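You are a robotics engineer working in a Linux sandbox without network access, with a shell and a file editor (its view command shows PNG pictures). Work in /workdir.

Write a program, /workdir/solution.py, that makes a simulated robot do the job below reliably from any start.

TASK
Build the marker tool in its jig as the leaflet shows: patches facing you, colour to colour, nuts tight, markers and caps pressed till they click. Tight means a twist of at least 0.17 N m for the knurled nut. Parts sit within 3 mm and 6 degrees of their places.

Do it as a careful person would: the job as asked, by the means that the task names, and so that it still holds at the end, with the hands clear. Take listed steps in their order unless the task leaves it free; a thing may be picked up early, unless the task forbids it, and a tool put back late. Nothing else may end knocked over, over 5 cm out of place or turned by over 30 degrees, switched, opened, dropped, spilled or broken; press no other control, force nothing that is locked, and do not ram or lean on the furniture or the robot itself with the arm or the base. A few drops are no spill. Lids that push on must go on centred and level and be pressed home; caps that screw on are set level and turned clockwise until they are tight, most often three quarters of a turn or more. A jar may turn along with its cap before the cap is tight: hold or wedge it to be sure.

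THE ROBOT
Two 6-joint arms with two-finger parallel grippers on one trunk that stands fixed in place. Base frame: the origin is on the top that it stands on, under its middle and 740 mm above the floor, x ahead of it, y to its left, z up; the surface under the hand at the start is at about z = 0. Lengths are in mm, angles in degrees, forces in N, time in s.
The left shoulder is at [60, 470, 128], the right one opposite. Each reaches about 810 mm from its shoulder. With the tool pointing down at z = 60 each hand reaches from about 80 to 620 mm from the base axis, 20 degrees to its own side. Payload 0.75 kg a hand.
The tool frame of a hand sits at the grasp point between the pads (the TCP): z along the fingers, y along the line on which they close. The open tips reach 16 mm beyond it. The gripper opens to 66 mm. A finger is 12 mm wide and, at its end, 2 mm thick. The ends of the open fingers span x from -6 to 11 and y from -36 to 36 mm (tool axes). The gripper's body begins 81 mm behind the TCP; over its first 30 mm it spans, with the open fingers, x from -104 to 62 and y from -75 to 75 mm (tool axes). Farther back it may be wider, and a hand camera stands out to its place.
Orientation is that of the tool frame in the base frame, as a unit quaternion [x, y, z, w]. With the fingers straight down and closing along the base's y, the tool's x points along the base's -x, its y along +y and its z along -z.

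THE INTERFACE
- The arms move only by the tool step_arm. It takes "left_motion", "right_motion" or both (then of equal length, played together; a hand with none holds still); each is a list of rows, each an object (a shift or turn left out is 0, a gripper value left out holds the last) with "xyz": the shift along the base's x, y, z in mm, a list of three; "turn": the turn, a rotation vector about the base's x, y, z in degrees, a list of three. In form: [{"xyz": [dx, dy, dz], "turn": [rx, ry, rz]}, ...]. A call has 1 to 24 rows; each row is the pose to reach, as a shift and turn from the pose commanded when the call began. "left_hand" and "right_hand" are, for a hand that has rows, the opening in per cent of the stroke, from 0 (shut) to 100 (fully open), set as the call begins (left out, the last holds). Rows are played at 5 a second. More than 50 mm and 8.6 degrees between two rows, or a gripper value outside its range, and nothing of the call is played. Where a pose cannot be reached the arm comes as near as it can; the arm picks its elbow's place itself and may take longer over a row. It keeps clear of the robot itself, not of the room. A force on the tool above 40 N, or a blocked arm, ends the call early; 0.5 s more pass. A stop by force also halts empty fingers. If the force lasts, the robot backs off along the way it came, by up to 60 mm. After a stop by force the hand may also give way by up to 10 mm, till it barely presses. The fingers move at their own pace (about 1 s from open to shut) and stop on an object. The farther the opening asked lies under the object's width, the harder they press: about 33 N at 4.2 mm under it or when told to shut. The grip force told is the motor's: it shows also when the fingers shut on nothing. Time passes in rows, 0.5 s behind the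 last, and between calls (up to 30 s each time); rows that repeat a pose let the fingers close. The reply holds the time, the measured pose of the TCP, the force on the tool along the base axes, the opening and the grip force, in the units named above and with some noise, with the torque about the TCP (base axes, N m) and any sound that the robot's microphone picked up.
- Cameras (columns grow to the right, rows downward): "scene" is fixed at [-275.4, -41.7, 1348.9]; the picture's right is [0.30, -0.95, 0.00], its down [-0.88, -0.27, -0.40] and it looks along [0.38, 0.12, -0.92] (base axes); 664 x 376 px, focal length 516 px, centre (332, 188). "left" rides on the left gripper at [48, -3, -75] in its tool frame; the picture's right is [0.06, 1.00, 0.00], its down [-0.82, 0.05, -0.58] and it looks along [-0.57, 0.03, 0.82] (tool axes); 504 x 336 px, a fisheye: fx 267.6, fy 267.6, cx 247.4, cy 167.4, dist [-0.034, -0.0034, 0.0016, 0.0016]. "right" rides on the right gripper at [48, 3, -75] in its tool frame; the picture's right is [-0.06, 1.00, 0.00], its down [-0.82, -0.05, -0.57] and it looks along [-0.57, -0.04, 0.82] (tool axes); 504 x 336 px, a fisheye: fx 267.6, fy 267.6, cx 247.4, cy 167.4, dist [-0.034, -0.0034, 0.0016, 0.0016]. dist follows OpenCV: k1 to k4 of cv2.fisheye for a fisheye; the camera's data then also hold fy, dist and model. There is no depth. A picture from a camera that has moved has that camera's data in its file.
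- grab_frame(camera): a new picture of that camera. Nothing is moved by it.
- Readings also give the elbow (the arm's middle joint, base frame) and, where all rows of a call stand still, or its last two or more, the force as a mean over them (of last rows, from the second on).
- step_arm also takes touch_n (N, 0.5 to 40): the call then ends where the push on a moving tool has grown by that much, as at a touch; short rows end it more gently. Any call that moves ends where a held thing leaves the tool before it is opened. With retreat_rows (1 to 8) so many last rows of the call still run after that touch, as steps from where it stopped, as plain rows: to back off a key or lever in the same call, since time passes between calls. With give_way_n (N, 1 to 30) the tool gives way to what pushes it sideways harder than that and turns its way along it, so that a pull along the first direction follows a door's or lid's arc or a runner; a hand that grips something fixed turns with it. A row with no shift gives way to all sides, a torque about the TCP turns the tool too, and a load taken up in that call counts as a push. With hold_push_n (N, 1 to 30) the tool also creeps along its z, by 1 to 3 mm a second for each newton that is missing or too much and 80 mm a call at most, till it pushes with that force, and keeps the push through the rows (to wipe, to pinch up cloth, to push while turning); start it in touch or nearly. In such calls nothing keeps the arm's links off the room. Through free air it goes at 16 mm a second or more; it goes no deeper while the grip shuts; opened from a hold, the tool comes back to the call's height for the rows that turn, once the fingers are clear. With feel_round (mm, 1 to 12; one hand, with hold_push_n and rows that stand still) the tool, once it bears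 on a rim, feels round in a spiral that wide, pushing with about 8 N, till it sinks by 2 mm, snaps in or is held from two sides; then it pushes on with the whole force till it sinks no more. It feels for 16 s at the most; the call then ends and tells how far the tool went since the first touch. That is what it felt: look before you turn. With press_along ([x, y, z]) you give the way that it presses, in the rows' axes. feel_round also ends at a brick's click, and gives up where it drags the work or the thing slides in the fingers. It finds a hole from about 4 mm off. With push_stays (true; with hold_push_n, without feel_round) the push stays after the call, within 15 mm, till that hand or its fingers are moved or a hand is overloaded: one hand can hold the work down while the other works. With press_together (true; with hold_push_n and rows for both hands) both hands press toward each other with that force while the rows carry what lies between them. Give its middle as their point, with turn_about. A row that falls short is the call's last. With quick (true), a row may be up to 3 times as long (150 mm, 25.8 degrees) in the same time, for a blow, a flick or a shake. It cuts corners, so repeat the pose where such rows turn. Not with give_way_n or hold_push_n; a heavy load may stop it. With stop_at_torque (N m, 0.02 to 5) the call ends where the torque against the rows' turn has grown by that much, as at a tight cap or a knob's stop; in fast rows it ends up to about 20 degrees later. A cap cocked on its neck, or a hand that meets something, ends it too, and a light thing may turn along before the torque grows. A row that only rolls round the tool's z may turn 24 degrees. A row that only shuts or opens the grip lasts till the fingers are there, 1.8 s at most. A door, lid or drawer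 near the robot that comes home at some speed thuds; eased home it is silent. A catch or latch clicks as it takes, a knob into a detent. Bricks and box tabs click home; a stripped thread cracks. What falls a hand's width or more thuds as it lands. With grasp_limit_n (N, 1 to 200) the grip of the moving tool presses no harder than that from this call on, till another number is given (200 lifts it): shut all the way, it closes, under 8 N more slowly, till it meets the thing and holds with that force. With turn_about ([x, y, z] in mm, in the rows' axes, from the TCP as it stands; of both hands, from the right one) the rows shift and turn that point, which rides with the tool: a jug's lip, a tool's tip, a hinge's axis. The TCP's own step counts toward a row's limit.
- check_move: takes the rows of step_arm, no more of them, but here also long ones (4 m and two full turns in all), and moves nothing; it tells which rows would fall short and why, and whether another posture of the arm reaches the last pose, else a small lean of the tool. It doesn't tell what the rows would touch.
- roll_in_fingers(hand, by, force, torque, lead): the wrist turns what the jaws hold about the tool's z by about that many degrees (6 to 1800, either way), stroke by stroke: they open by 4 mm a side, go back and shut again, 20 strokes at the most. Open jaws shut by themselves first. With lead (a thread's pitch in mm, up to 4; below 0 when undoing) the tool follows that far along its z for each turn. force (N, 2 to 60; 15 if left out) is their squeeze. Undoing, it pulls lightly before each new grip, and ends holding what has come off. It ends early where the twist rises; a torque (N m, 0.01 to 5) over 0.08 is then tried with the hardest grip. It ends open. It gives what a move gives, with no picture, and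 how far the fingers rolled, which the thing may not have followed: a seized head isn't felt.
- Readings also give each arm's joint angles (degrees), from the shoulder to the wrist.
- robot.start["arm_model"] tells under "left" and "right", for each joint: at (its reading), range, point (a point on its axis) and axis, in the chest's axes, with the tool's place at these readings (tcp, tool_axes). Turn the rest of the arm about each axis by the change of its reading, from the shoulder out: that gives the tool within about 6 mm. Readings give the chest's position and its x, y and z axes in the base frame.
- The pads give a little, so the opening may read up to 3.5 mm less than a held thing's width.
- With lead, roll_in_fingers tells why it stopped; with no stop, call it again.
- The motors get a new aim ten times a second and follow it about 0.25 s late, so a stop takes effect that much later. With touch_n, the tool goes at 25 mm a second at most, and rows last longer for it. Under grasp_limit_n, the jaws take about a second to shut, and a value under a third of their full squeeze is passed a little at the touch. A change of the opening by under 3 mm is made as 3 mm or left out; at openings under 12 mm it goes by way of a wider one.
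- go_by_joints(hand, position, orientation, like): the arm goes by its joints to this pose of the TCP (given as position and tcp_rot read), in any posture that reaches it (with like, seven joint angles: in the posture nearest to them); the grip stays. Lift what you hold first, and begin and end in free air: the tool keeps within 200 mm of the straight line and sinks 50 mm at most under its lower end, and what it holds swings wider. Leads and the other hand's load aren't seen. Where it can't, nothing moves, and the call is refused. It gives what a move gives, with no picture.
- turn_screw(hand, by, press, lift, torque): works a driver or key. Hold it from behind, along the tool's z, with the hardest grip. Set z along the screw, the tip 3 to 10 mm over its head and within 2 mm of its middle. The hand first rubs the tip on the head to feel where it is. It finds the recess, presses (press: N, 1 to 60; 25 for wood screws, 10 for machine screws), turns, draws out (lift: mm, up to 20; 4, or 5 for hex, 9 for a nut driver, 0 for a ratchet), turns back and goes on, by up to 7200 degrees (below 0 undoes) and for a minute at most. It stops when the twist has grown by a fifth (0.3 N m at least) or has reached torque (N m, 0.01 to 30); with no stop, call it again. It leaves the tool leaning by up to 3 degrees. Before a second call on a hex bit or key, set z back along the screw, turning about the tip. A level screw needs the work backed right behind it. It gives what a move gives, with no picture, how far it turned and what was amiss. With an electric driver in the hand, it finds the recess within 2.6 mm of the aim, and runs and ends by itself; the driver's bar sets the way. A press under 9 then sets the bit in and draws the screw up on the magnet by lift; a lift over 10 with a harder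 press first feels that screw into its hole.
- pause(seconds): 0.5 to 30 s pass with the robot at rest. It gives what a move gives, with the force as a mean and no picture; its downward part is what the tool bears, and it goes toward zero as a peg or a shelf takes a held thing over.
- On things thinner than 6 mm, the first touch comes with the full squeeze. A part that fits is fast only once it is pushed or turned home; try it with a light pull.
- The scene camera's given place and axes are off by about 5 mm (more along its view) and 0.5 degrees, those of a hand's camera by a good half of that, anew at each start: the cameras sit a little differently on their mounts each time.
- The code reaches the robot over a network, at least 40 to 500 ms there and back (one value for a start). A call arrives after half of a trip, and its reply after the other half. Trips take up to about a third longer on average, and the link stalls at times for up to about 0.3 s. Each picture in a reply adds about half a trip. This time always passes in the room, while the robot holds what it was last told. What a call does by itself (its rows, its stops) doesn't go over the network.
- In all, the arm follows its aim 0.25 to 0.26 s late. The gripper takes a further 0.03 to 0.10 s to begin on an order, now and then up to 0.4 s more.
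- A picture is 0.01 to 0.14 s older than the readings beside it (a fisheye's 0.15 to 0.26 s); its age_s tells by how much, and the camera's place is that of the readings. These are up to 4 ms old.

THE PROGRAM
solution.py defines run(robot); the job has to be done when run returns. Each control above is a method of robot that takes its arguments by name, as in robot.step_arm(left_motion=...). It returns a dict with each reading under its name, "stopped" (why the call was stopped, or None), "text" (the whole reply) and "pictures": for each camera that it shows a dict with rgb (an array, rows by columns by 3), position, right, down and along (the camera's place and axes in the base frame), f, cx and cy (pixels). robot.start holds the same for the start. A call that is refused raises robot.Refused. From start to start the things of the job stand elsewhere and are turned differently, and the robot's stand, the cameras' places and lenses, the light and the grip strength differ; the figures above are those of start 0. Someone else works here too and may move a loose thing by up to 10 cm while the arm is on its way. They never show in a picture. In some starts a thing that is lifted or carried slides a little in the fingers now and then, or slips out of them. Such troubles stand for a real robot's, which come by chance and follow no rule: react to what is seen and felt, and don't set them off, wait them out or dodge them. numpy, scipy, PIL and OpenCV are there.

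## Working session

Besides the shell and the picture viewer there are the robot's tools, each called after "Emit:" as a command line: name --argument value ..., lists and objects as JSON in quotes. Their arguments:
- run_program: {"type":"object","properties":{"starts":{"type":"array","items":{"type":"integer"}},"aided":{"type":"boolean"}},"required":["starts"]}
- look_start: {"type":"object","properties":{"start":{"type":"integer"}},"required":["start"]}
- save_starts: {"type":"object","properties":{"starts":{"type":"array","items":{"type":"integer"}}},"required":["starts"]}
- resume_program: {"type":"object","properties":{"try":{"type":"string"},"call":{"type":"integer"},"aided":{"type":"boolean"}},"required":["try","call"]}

Start 0 reads:
time_s: 0.0
left_position: [290.6, 301.3, 330.3]
left_tcp_rot: [0.0, 1.0, 0.002, -0.004]
left_force: [0.4, 0.6, 0.2]
left_ft_torque: [0.0, -0.03, -0.01]
left_width: 65.9
left_grip_force: 0.1
left_joint angles: [36.2, -10.6, 0.0, 82.0, 0.1, 109.2, 36.1]
left_elbow: [62.0, 468.0, 434.2]
right_position: [289.6, -17.0, 245.9]
right_tcp_rot: [-0.001, 1.0, -0.006, -0.004]
right_force: [0.3, 1.8, 0.6]
right_ft_torque: [-0.06, 0.0, 0.01]
right_width: 65.9
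right_grip_force: 0.0
right_joint angles: [63.1, 40.2, 0.0, 24.8, 0.1, 115.9, 63.0]
right_elbow: [168.0, -257.0, 319.0]
chest position: [-0.0, 0.0, 127.8]
chest axes: [[1.0, 0.0, 0.0], [0.0, 1.0, 0.0], [0.0, 0.0, 1.0]]
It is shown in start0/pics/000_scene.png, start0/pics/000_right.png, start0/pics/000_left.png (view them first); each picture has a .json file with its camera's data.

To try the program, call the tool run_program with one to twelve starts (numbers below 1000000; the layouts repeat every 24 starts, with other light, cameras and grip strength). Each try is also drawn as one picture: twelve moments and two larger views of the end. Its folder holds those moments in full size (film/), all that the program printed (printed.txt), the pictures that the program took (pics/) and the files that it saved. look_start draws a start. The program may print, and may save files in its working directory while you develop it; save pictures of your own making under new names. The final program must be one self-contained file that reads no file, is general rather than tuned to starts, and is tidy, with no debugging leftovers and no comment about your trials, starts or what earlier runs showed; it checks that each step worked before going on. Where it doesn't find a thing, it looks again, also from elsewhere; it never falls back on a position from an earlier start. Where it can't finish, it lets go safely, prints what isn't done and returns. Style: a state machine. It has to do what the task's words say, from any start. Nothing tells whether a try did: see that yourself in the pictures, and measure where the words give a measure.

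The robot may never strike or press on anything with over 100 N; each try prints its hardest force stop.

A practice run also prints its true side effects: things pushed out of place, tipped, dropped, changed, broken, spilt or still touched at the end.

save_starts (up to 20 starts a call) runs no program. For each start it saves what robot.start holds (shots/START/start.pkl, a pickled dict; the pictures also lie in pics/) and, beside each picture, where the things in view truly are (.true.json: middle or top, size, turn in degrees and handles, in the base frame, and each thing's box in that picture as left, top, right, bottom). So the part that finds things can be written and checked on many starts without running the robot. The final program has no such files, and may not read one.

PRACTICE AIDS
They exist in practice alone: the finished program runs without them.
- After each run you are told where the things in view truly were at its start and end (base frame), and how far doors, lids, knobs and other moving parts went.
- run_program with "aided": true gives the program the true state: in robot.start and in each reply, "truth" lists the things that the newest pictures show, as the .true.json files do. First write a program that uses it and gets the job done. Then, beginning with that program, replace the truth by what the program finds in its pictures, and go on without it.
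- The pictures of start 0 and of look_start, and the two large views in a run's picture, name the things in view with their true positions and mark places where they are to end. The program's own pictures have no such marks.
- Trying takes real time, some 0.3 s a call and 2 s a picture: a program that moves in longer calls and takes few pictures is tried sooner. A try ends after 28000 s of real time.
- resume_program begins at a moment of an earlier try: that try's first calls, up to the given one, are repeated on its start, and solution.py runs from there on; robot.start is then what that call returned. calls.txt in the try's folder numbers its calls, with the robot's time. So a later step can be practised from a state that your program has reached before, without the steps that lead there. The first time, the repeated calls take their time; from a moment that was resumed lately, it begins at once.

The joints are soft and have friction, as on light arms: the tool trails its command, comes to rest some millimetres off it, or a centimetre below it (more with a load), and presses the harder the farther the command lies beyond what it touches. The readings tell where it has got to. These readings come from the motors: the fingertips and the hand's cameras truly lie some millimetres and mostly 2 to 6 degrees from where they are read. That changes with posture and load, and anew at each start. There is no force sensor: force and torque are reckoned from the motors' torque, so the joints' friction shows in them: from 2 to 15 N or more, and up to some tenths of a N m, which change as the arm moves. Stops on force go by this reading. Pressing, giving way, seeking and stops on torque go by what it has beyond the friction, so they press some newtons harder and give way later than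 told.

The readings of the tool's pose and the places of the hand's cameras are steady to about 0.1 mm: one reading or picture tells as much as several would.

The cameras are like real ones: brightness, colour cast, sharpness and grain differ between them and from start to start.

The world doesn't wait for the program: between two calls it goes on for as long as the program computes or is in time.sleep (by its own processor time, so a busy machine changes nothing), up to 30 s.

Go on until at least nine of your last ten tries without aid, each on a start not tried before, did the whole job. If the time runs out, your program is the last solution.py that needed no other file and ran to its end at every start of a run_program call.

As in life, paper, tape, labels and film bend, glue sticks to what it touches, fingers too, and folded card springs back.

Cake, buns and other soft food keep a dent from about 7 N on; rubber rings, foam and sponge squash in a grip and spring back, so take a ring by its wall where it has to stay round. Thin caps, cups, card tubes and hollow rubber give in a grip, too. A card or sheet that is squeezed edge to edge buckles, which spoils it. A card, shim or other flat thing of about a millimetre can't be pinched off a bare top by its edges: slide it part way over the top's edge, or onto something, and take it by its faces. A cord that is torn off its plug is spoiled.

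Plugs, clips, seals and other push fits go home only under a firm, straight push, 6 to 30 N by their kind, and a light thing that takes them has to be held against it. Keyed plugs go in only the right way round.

```bash
cd /workdir; ls -laR . | head -50; cat start0/pics/*.json; nproc; python3 -c "import cv2, scipy, numpy; print(cv2.__version__, scipy.__version__, numpy.__version__)"
```

```text
.:
total 16
drwxr-xr-x  4 agent agent 4096 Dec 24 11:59 .
drwxr-xr-x 22 root  root  4096 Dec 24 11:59 ..
drwxr-xr-x  2 agent agent 4096 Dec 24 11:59 pics
drwxr-xr-x  3 agent agent 4096 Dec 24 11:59 start0

./pics:
total 8
drwxr-xr-x 2 agent agent 4096 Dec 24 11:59 .
drwxr-xr-x 4 agent agent 4096 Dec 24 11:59 ..

./start0:
total 12
drwxr-xr-x 3 agent agent 4096 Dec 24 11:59 .
drwxr-xr-x 4 agent agent 4096 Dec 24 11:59 ..
drwxr-xr-x 2 agent agent 4096 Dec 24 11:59 pics

./start0/pics:
total 880
drwxr-xr-x 2 agent agent   4096 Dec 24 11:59 .
drwxr-xr-x 3 agent agent   4096 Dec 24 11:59 ..
-rw-r--r-- 1 agent agent    270 Jan  1  1970 000_left.json
-rw-r--r-- 1 agent agent 229434 Jan  1  1970 000_left.png
-rw-r--r-- 1 agent agent    273 Jan  1  1970 000_right.json
-rw-r--r-- 1 agent agent 250319 Jan  1  1970 000_right.png
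-rw-r--r-- 1 agent agent    196 Jan  1  1970 000_scene.json
-rw-r--r-- 1 agent agent 391674 Jan  1  1970 000_scene.png
{"position": [242.9, 298.7, 407.2], "right": [-0.0581, 0.9983, 0.0047], "down": [0.8203, 0.0451, 0.5701], "along": [0.5689, 0.037, -0.8216], "f": 267.6, "cx": 247.4, "cy": 167.4, "fy": 267.6, "dist": [-0.034, -0.0034, 0.0016, 0.0016], "model": "fisheye", "age_s": 0.208}{"position": [243.6, -13.7, 321.3], "right": [0.0599, 0.9981, -0.0129], "down": [0.8208, -0.0419, 0.5696], "along": [0.5681, -0.0447, -0.8217], "f": 267.6, "cx": 247.4, "cy": 167.4, "fy": 267.6, "dist": [-0.034, -0.0034, 0.0016, 0.0016], "model": "fisheye", "age_s": 0.223}{"position": [-275.4, -41.7, 1348.9], "right": [0.2965, -0.955, 0.0], "down": [-0.8755, -0.2718, -0.3996], "along": [0.3816, 0.1185, -0.9167], "f": 516.5, "cx": 332.0, "cy": 188.0, "age_s": 0.042}2
4.12.0 1.16.1 2.3.5
```

View /workdir/start0/pics/000_scene.png

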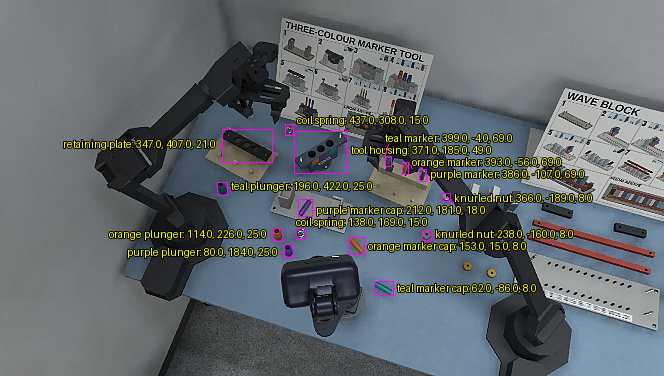

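View /workdir/start0/pics/000_right.png

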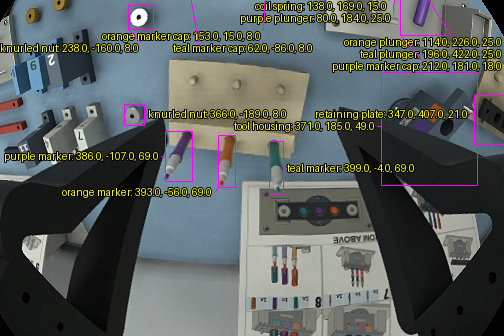

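View /workdir/start0/pics/000_left.png

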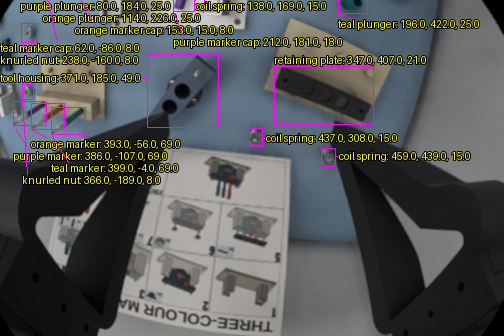

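Emit:
save_starts --starts '[0,1,2,3,4,5,6,7,8,9,10,11]'

```text
shots/0: start.pkl, pics/000_scene.true.json, pics/000_right.true.json, pics/000_left.true.json
shots/1: start.pkl, pics/000_scene.true.json, pics/000_right.true.json, pics/000_left.true.json
shots/2: start.pkl, pics/000_scene.true.json, pics/000_right.true.json, pics/000_left.true.json
shots/3: start.pkl, pics/000_scene.true.json, pics/000_right.true.json, pics/000_left.true.json
shots/4: start.pkl, pics/000_scene.true.json, pics/000_right.true.json, pics/000_left.true.json
shots/5: start.pkl, pics/000_scene.true.json, pics/000_right.true.json, pics/000_left.true.json
shots/6: start.pkl, pics/000_scene.true.json, pics/000_right.true.json, pics/000_left.true.json
shots/7: start.pkl, pics/000_scene.true.json, pics/000_right.true.json, pics/000_left.true.json
shots/8: start.pkl, pics/000_scene.true.json, pics/000_right.true.json, pics/000_left.true.json
shots/9: start.pkl, pics/000_scene.true.json, pics/000_right.true.json, pics/000_left.true.json
shots/10: start.pkl, pics/000_scene.true.json, pics/000_right.true.json, pics/000_left.true.json
shots/11: start.pkl, pics/000_scene.true.json, pics/000_right.true.json, pics/000_left.true.json
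```

Emit:
look_start --start 1

```text
time_s: 0.0
left_position: [272.2, 227.4, 314.9]
left_tcp_rot: [0.0, 1.0, 0.003, -0.002]
left_force: [-0.4, 0.9, 0.5]
left_ft_torque: [0.01, 0.02, -0.01]
left_width: 66.0
left_grip_force: 0.1
left_joint angles: [48.9, -4.5, 0.0, 78.5, 0.0, 106.5, 48.7]
left_elbow: [83.0, 442.8, 431.9]
right_position: [396.1, -470.4, 204.8]
right_tcp_rot: [0.002, 1.0, -0.001, -0.005]
right_force: [0.0, -0.7, -0.4]
right_ft_torque: [-0.04, -0.02, 0.01]
right_width: 66.0
right_grip_force: 0.0
right_joint angles: [0.0, -3.8, 0.0, 99.0, -0.1, 85.5, 0.2]
right_elbow: [98.9, -470.0, 430.8]
chest position: [0.1, -0.2, 128.0]
chest axes: [[1.0, 0.0, 0.0], [0.0, 1.0, 0.0], [0.0, 0.0, 1.0]]
pictures: runs/002_start1/pics/000_scene.png, runs/002_start1/pics/000_right.png, runs/002_start1/pics/000_left.png
```

```bash
cd /workdir; ls -R shots/0 runs; cat shots/0/pics/000_scene.true.json; echo; cat shots/0/pics/000_right.true.json; python3 -c "
import pickle
d=pickle.load(open('shots/0/start.pkl','rb'))
for k,v in d.items():
    if k=='pictures':
        for c,p in v.items(): print(c,{a:(b if a!='rgb' else b.shape) for a,b in p.items()})
    else: print(k,repr(v))
"
```

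```text
runs:
002_start1

runs/002_start1:
pics

runs/002_start1/pics:
000_left.json
000_left.png
000_right.json
000_right.png
000_scene.json
000_scene.png

shots/0:
pics
start.pkl

shots/0/pics:
000_left.json
000_left.png
000_left.true.json
000_right.json
000_right.png
000_right.true.json
000_scene.json
000_scene.png
000_scene.true.json
{"time_s": 0.0, "things": [{"name": "tool housing", "centre": [371.0, 185.0, 49.0], "size": [156.0, 60.0, 98.0], "yaw": -38.0, "tilt": 0, "foot_top_z": [0.0, 98.0], "box": [294, 131, 347, 173]}, {"name": "retaining plate", "centre": [347.0, 407.0, 21.0], "size": [156.0, 34.0, 10.0], "yaw": -103.0, "tilt": 0, "foot_top_z": [16.0, 26.0], "box": [222, 129, 272, 162]}, {"name": "coil spring", "centre": [459.0, 439.0, 15.0], "size": [21.0, 20.0, 30.0], "yaw": 84.0, "tilt": 0, "foot_top_z": [0.0, 30.0]}, {"name": "orange plunger", "centre": [114.0, 226.0, 25.0], "size": [22.0, 22.0, 50.0], "yaw": -125.0, "tilt": 0, "foot_top_z": [0.0, 50.0], "box": [273, 228, 282, 241]}, {"name": "coil spring", "centre": [138.0, 169.0, 15.0], "size": [21.0, 20.0, 30.0], "yaw": 105.0, "tilt": 0, "foot_top_z": [0.0, 30.0], "box": [296, 228, 305, 239]}, {"name": "purple plunger", "centre": [80.0, 184.0, 25.0], "size": [22.0, 22.0, 50.0], "yaw": 4.0, "tilt": 0, "foot_top_z": [0.0, 50.0], "box": [284, 244, 293, 257]}, {"name": "coil spring", "centre": [437.0, 308.0, 15.0], "size": [21.0, 20.0, 30.0], "yaw": 117.0, "tilt": 0, "foot_top_z": [0.0, 30.0], "box": [285, 124, 293, 135]}, {"name": "teal plunger", "centre": [196.0, 422.0, 25.0], "size": [22.0, 22.0, 50.0], "yaw": -100.0, "tilt": 0, "foot_top_z": [0.0, 50.0], "box": [217, 182, 227, 195]}, {"name": "orange marker", "centre": [393.0, -56.0, 69.0], "size": [14.0, 14.0, 122.0], "yaw": 83.0, "tilt": 0, "foot_top_z":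 [8.0, 130.0], "box": [402, 162, 408, 174]}, {"name": "orange marker cap", "centre": [153.0, 15.0, 8.0], "size": [16.0, 16.0, 49.0], "yaw": 56.0, "tilt": 90, "foot_top_z": [0.0, 16.0], "box": [349, 237, 364, 254]}, {"name": "purple marker", "centre": [386.0, -107.0, 69.0], "size": [14.0, 14.0, 122.0], "yaw": 83.0, "tilt": 0, "foot_top_z": [8.0, 130.0], "box": [419, 169, 426, 181]}, {"name": "purple marker cap", "centre": [212.0, 181.0, 18.0], "size": [16.0, 16.0, 49.0], "yaw": -14.0, "tilt": 90, "foot_top_z": [10.0, 26.0], "box": [298, 199, 312, 216]}, {"name": "teal marker", "centre": [399.0, -4.0, 69.0], "size": [14.0, 14.0, 122.0], "yaw": 83.0, "tilt": 0, "foot_top_z": [8.0, 130.0], "box": [385, 156, 391, 166]}, {"name": "teal marker cap", "centre": [62.0, -86.0, 8.0], "size": [16.0, 16.0, 49.0], "yaw": -103.0, "tilt": 90, "foot_top_z": [0.0, 16.0], "box": [374, 281, 393, 295]}, {"name": "knurled nut", "centre": [238.0, -160.0, 8.0], "size": [24.0, 24.0, 16.0], "yaw": -166.0, "tilt": 0, "foot_top_z": [0.0, 16.0], "box": [422, 230, 431, 240]}, {"name": "knurled nut", "centre": [366.0, -189.0, 8.0], "size": [24.0, 24.0, 16.0], "yaw": -94.0, "tilt": 0, "foot_top_z": [0.0, 16.0], "box": [442, 193, 450, 201]}]}
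{"time_s": 0.0, "things": [{"name": "tool housing", "centre": [371.0, 185.0, 49.0], "size": [156.0, 60.0, 98.0], "yaw": -38.0, "tilt": 0, "foot_top_z": [0.0, 98.0], "box": [381, 72, 477, 185]}, {"name": "retaining plate", "centre": [347.0, 407.0, 21.0], "size": [156.0, 34.0, 10.0], "yaw": -103.0, "tilt": 0, "foot_top_z": [16.0, 26.0], "box": [474, 95, 524, 144]}, {"name": "coil spring", "centre": [459.0, 439.0, 15.0], "size": [21.0, 20.0, 30.0], "yaw": 84.0, "tilt": 0, "foot_top_z": [0.0, 30.0]}, {"name": "orange plunger", "centre": [114.0, 226.0, 25.0], "size": [22.0, 22.0, 50.0], "yaw": -125.0, "tilt": 0, "foot_top_z": [0.0, 50.0], "box": [418, -78, 485, -17]}, {"name": "coil spring", "centre": [138.0, 169.0, 15.0], "size": [21.0, 20.0, 30.0], "yaw": 105.0, "tilt": 0, "foot_top_z": [0.0, 30.0], "box": [393, -65, 436, -28]}, {"name": "purple plunger", "centre": [80.0, 184.0, 25.0], "size": [22.0, 22.0, 50.0], "yaw": 4.0, "tilt": 0, "foot_top_z": [0.0, 50.0], "box": [397, -97, 453, -54]}, {"name": "coil spring", "centre": [437.0, 308.0, 15.0], "size": [21.0, 20.0, 30.0], "yaw": 117.0, "tilt": 0, "foot_top_z": [0.0, 30.0]}, {"name": "teal plunger", "centre": [196.0, 422.0, 25.0], "size": [22.0, 22.0, 50.0], "yaw": -100.0, "tilt": 0, "foot_top_z": [0.0, 50.0], "box": [509, 29, 522, 50]}, {"name": "orange marker", "centre": [393.0, -56.0, 69.0], "size": [14.0, 14.0, 122.0], "yaw": 83.0, "tilt": 0, "foot_top_z": [8.0, 130.0], "box": [218, 135, 235, 187]}, {"name": "orange marker cap", "centre": [153.0, 15.0, 8.0], "size": [16.0, 16.0, 49.0], "yaw": 56.0, "tilt": 90, "foot_top_z": [0.0, 16.0], "box": [267, -75, 314, -43]}, {"name": "purple marker", "centre": [386.0, -107.0, 69.0], "size": [14.0, 14.0, 122.0], "yaw": 83.0, "tilt": 0, "foot_top_z": [8.0, 130.0], "box": [165, 131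, 192, 181]}, {"name": "purple marker cap", "centre": [212.0, 181.0, 18.0], "size": [16.0, 16.0, 49.0], "yaw": -14.0, "tilt": 90, "foot_top_z": [10.0, 26.0], "box": [400, -19, 445, 35]}, {"name": "teal marker", "centre": [399.0, -4.0, 69.0], "size": [14.0, 14.0, 122.0], "yaw": 83.0, "tilt": 0, "foot_top_z": [8.0, 130.0], "box": [269, 141, 283, 194]}, {"name": "teal marker cap", "centre": [62.0, -86.0, 8.0], "size": [16.0, 16.0, 49.0], "yaw": -103.0, "tilt": 90, "foot_top_z": [0.0, 16.0], "box": [173, -123, 223, -104]}, {"name": "knurled nut", "centre": [238.0, -160.0, 8.0], "size": [24.0, 24.0, 16.0], "yaw": -166.0, "tilt": 0, "foot_top_z": [0.0, 16.0], "box": [128, 5, 153, 29]}, {"name": "knurled nut", "centre": [366.0, -189.0, 8.0], "size": [24.0, 24.0, 16.0], "yaw": -94.0, "tilt": 0, "foot_top_z": [0.0, 16.0], "box": [124, 104, 144, 125]}]}stopped None
text 'time_s: 0.0\nleft_position: [290.6, 301.3, 330.3]\nleft_tcp_rot: [0.0, 1.0, 0.002, -0.004]\nleft_force: [0.4, 0.6, 0.2]\nleft_ft_torque: [0.0, -0.03, -0.01]\nleft_width: 65.9\nleft_grip_force: 0.1\nleft_joint angles: [36.2, -10.6, 0.0, 82.0, 0.1, 109.2, 36.1]\nleft_elbow: [62.0, 468.0, 434.2]\nright_position: [289.6, -17.0, 245.9]\nright_tcp_rot: [-0.001, 1.0, -0.006, -0.004]\nright_force: [0.3, 1.8, 0.6]\nright_ft_torque: [-0.06, 0.0, 0.01]\nright_width: 65.9\nright_grip_force: 0.0\nright_joint angles: [63.1, 40.2, 0.0, 24.8, 0.1, 115.9, 63.0]\nright_elbow: [168.0, -257.0, 319.0]\nchest position: [-0.0, 0.0, 127.8]\nchest axes: [[1.0, 0.0, 0.0], [0.0, 1.0, 0.0], [0.0, 0.0, 1.0]]'
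time_s 0.0
left_position [290.6, 301.3, 330.3]
left_tcp_rot [0.0, 1.0, 0.002, -0.004]
left_force [0.4, 0.6, 0.2]
left_ft_torque [0.0, -0.03, -0.01]
left_width 65.9
left_grip_force 0.1
left_joint angles [36.2, -10.6, 0.0, 82.0, 0.1, 109.2, 36.1]
left_elbow [62.0, 468.0, 434.2]
right_position [289.6, -17.0, 245.9]
right_tcp_rot [-0.001, 1.0, -0.006, -0.004]
right_force [0.3, 1.8, 0.6]
right_ft_torque [-0.06, 0.0, 0.01]
right_width 65.9
right_grip_force 0.0
right_joint angles [63.1, 40.2, 0.0, 24.8, 0.1, 115.9, 63.0]
right_elbow [168.0, -257.0, 319.0]
chest position [-0.0, 0.0, 127.8]
chest axes [[1.0, 0.0, 0.0], [0.0, 1.0, 0.0], [0.0, 0.0, 1.0]]
scene {'position': array([-275.4,  -41.7, 1348.9]), 'right': array([ 0.2965, -0.955 ,  0.    ]), 'down': array([-0.8755, -0.2718, -0.3996]), 'along': array([ 0.3816,  0.1185, -0.9167]), 'f': 516.5, 'cx': 332.0, 'cy': 188.0, 'age_s': 0.042, 'rgb': (376, 664, 3)}
right {'position': array([243.6, -13.7, 321.3]), 'right': array([ 0.0599,  0.9981, -0.0129]), 'down': array([ 0.8208, -0.0419,  0.5696]), 'along': array([ 0.5681, -0.0447, -0.8217]), 'f': 267.6, 'cx': 247.4, 'cy': 167.4, 'fy': 267.6, 'dist': array([-0.034 , -0.0034,  0.0016,  0.0016]), 'model': 'fisheye', 'age_s': 0.223, 'rgb': (336, 504, 3)}
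left {'position': array([242.9, 298.7, 407.2]), 'right': array([-0.0581,  0.9983,  0.0047]), 'down': array([0.8203, 0.0451, 0.5701]), 'along': array([ 0.5689,  0.037 , -0.8216]), 'f': 267.6, 'cx': 247.4, 'cy': 167.4, 'fy': 267.6, 'dist': array([-0.034 , -0.0034,  0.0016,  0.0016]), 'model': 'fisheye', 'age_s': 0.208, 'rgb': (336, 504, 3)}
arm_model {'left': {'at': [36.15, -10.65, 0.0, 81.97, 0.06, 109.16, 36.1], 'range': [[-175.0, 175.0], [-104.0, 70.0], [0.0, 0.0], [2.0, 178.0], [-175.0, 175.0], [-105.0, 126.0], [-175.0, 175.0]], 'point': [[60.0, 470.0, -48.0], [60.0, 470.0, 0.0], [60.0, 470.0, 0.0], [62.5, 468.2, 305.9], [215.5, 356.4, 369.9], [292.0, 300.5, 401.9], [291.2, 300.9, 297.2]], 'axis': [[0.0, 0.0, -1.0], [0.59, 0.8074, 0.0], [0.0, 0.0, 0.0], [0.59, 0.8074, 0.0], [-0.7649, 0.5589, -0.3202], [0.5902, 0.8072, -0.0009], [0.0074, -0.0043, 1.0]], 'slides': [False, False, False, False, False, False, False], 'tcp': [290.6, 301.4, 202.2], 'tool_axes': [[-1.0, 0.0005, 0.0066], [0.0005, 1.0, 0.0043], [-0.0066, 0.0043, -1.0]]}, 'right': {'at': [63.09, 40.17, 0.0, 24.82, 0.1, 115.88, 63.02], 'range': [[-175.0, 175.0], [-104.0, 70.0], [0.0, 0.0], [2.0, 178.0], [-175.0, 175.0], [-105.0, 126.0], [-175.0, 175.0]], 'point': [[60.0, -470.0, -48.0], [60.0, -470.0, 0.0], [60.0, -470.0, 0.0], [168.2, -256.9, 190.9], [250.2, -95.2, 275.4], [291.2, -14.4, 317.7], [290.3, -15.8, 213.0]], 'axis': [[0.0, 0.0, 1.0], [-0.8917, 0.4526, 0.0], [0.0, 0.0, 0.0], [-0.8917, 0.4526, 0.0], [0.4101, 0.8081, 0.4228], [-0.8921, 0.4519, 0.0016], [-0.0083, -0.0128, -0.9999]], 'slides': [False, False, False, False, False, False, False], 'tcp': [289.6, -17.0, 118.0], 'tool_axes': [[-1.0, -0.0012, 0.0075], [-0.0013, 0.9999, -0.0128], [-0.0075, -0.0128, -0.9999]]}}
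```

View /workdir/runs/002_start1/pics/000_scene.png

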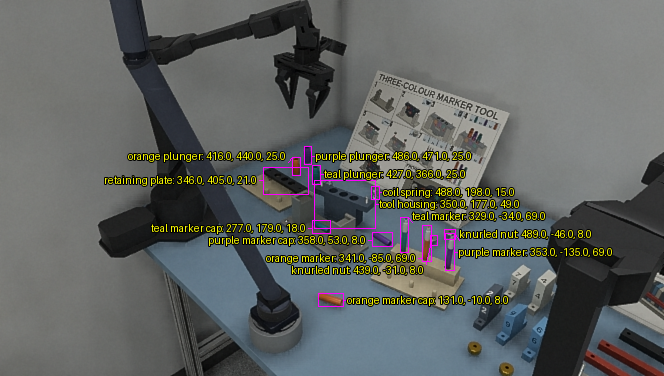

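```bash
cd /workdir; mkdir -p v; python3 -c "
from PIL import Image
for k in range(3):
    M=Image.new('RGB',(664*2,376*2))
    for i in range(4):
        im=Image.open(f'shots/{k*4+i}/pics/000_scene.png'); print(im.size)
        M.paste(im,((i%2)*664,(i//2)*376))
    M.save(f'v/sc{k}.png')
"
```

```text
(664, 376)
(664, 376)
(664, 376)
(664, 376)
(664, 376)
(664, 376)
(664, 376)
(664, 376)
(664, 376)
(664, 376)
(664, 376)
(664, 376)
```

View /workdir/v/sc0.png

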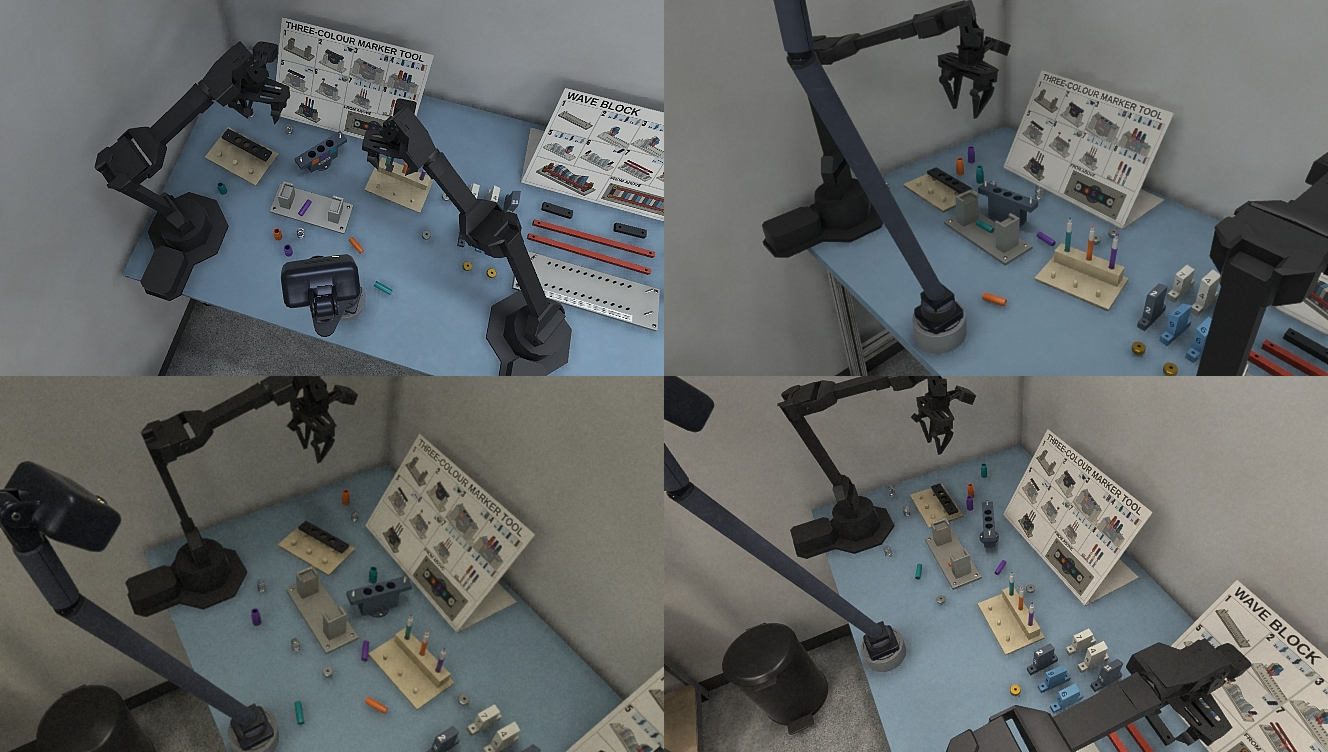

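View /workdir/v/sc1.png

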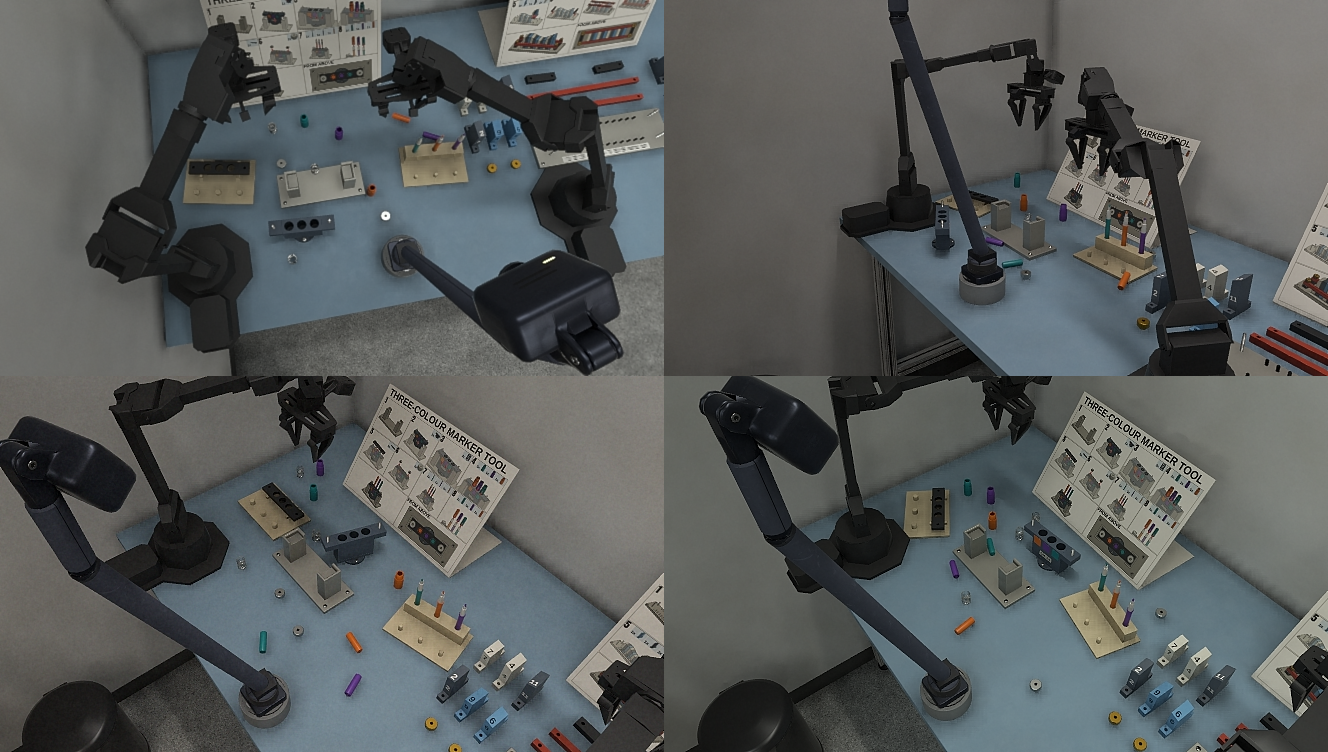

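View /workdir/v/sc2.png

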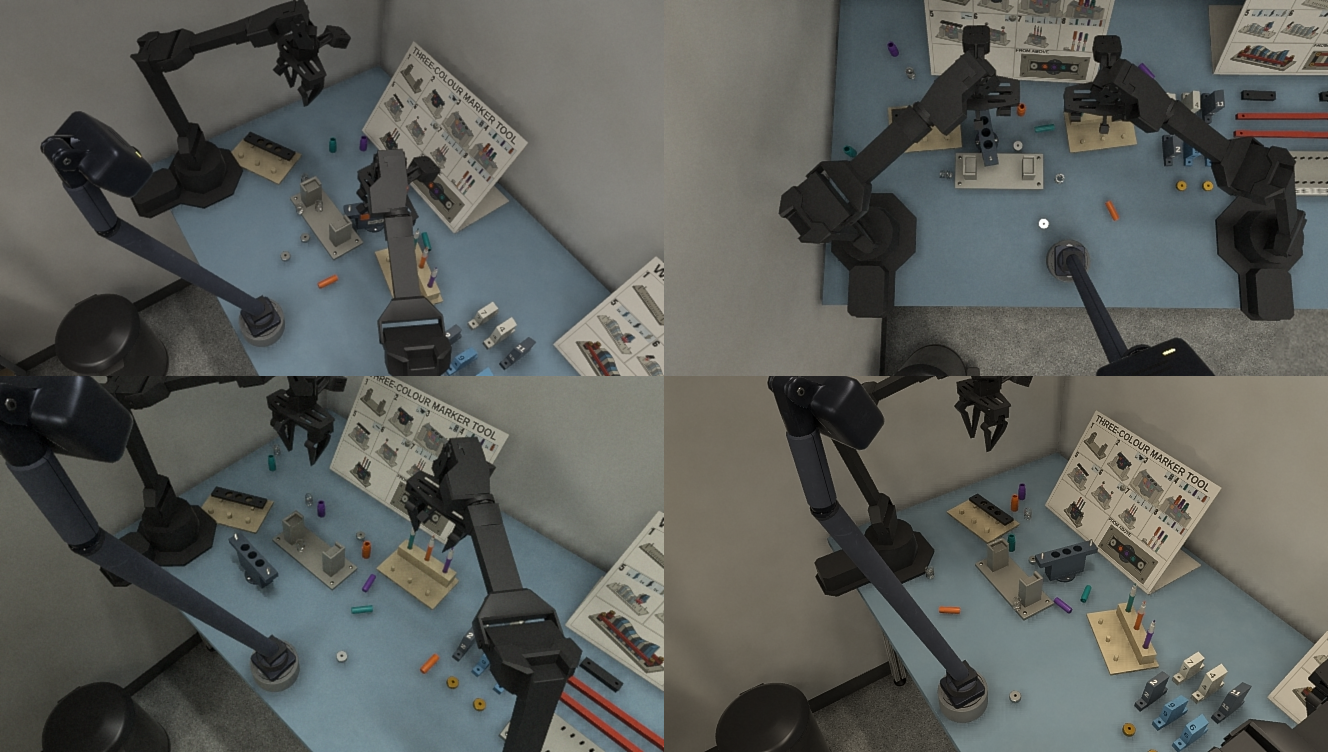

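Emit:
save_starts --starts '[12,13,14,15,16,17,18,19,20,21,22,23]'

```text
shots/12: start.pkl, pics/000_scene.true.json, pics/000_right.true.json, pics/000_left.true.json
shots/13: start.pkl, pics/000_scene.true.json, pics/000_right.true.json, pics/000_left.true.json
shots/14: start.pkl, pics/000_scene.true.json, pics/000_right.true.json, pics/000_left.true.json
shots/15: start.pkl, pics/000_scene.true.json, pics/000_right.true.json, pics/000_left.true.json
shots/16: start.pkl, pics/000_scene.true.json, pics/000_right.true.json, pics/000_left.true.json
shots/17: start.pkl, pics/000_scene.true.json, pics/000_right.true.json, pics/000_left.true.json
shots/18: start.pkl, pics/000_scene.true.json, pics/000_right.true.json, pics/000_left.true.json
shots/19: start.pkl, pics/000_scene.true.json, pics/000_right.true.json, pics/000_left.true.json
shots/20: start.pkl, pics/000_scene.true.json, pics/000_right.true.json, pics/000_left.true.json
shots/21: start.pkl, pics/000_scene.true.json, pics/000_right.true.json, pics/000_left.true.json
shots/22: start.pkl, pics/000_scene.true.json, pics/000_right.true.json, pics/000_left.true.json
shots/23: start.pkl, pics/000_scene.true.json, pics/000_right.true.json, pics/000_left.true.json
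```

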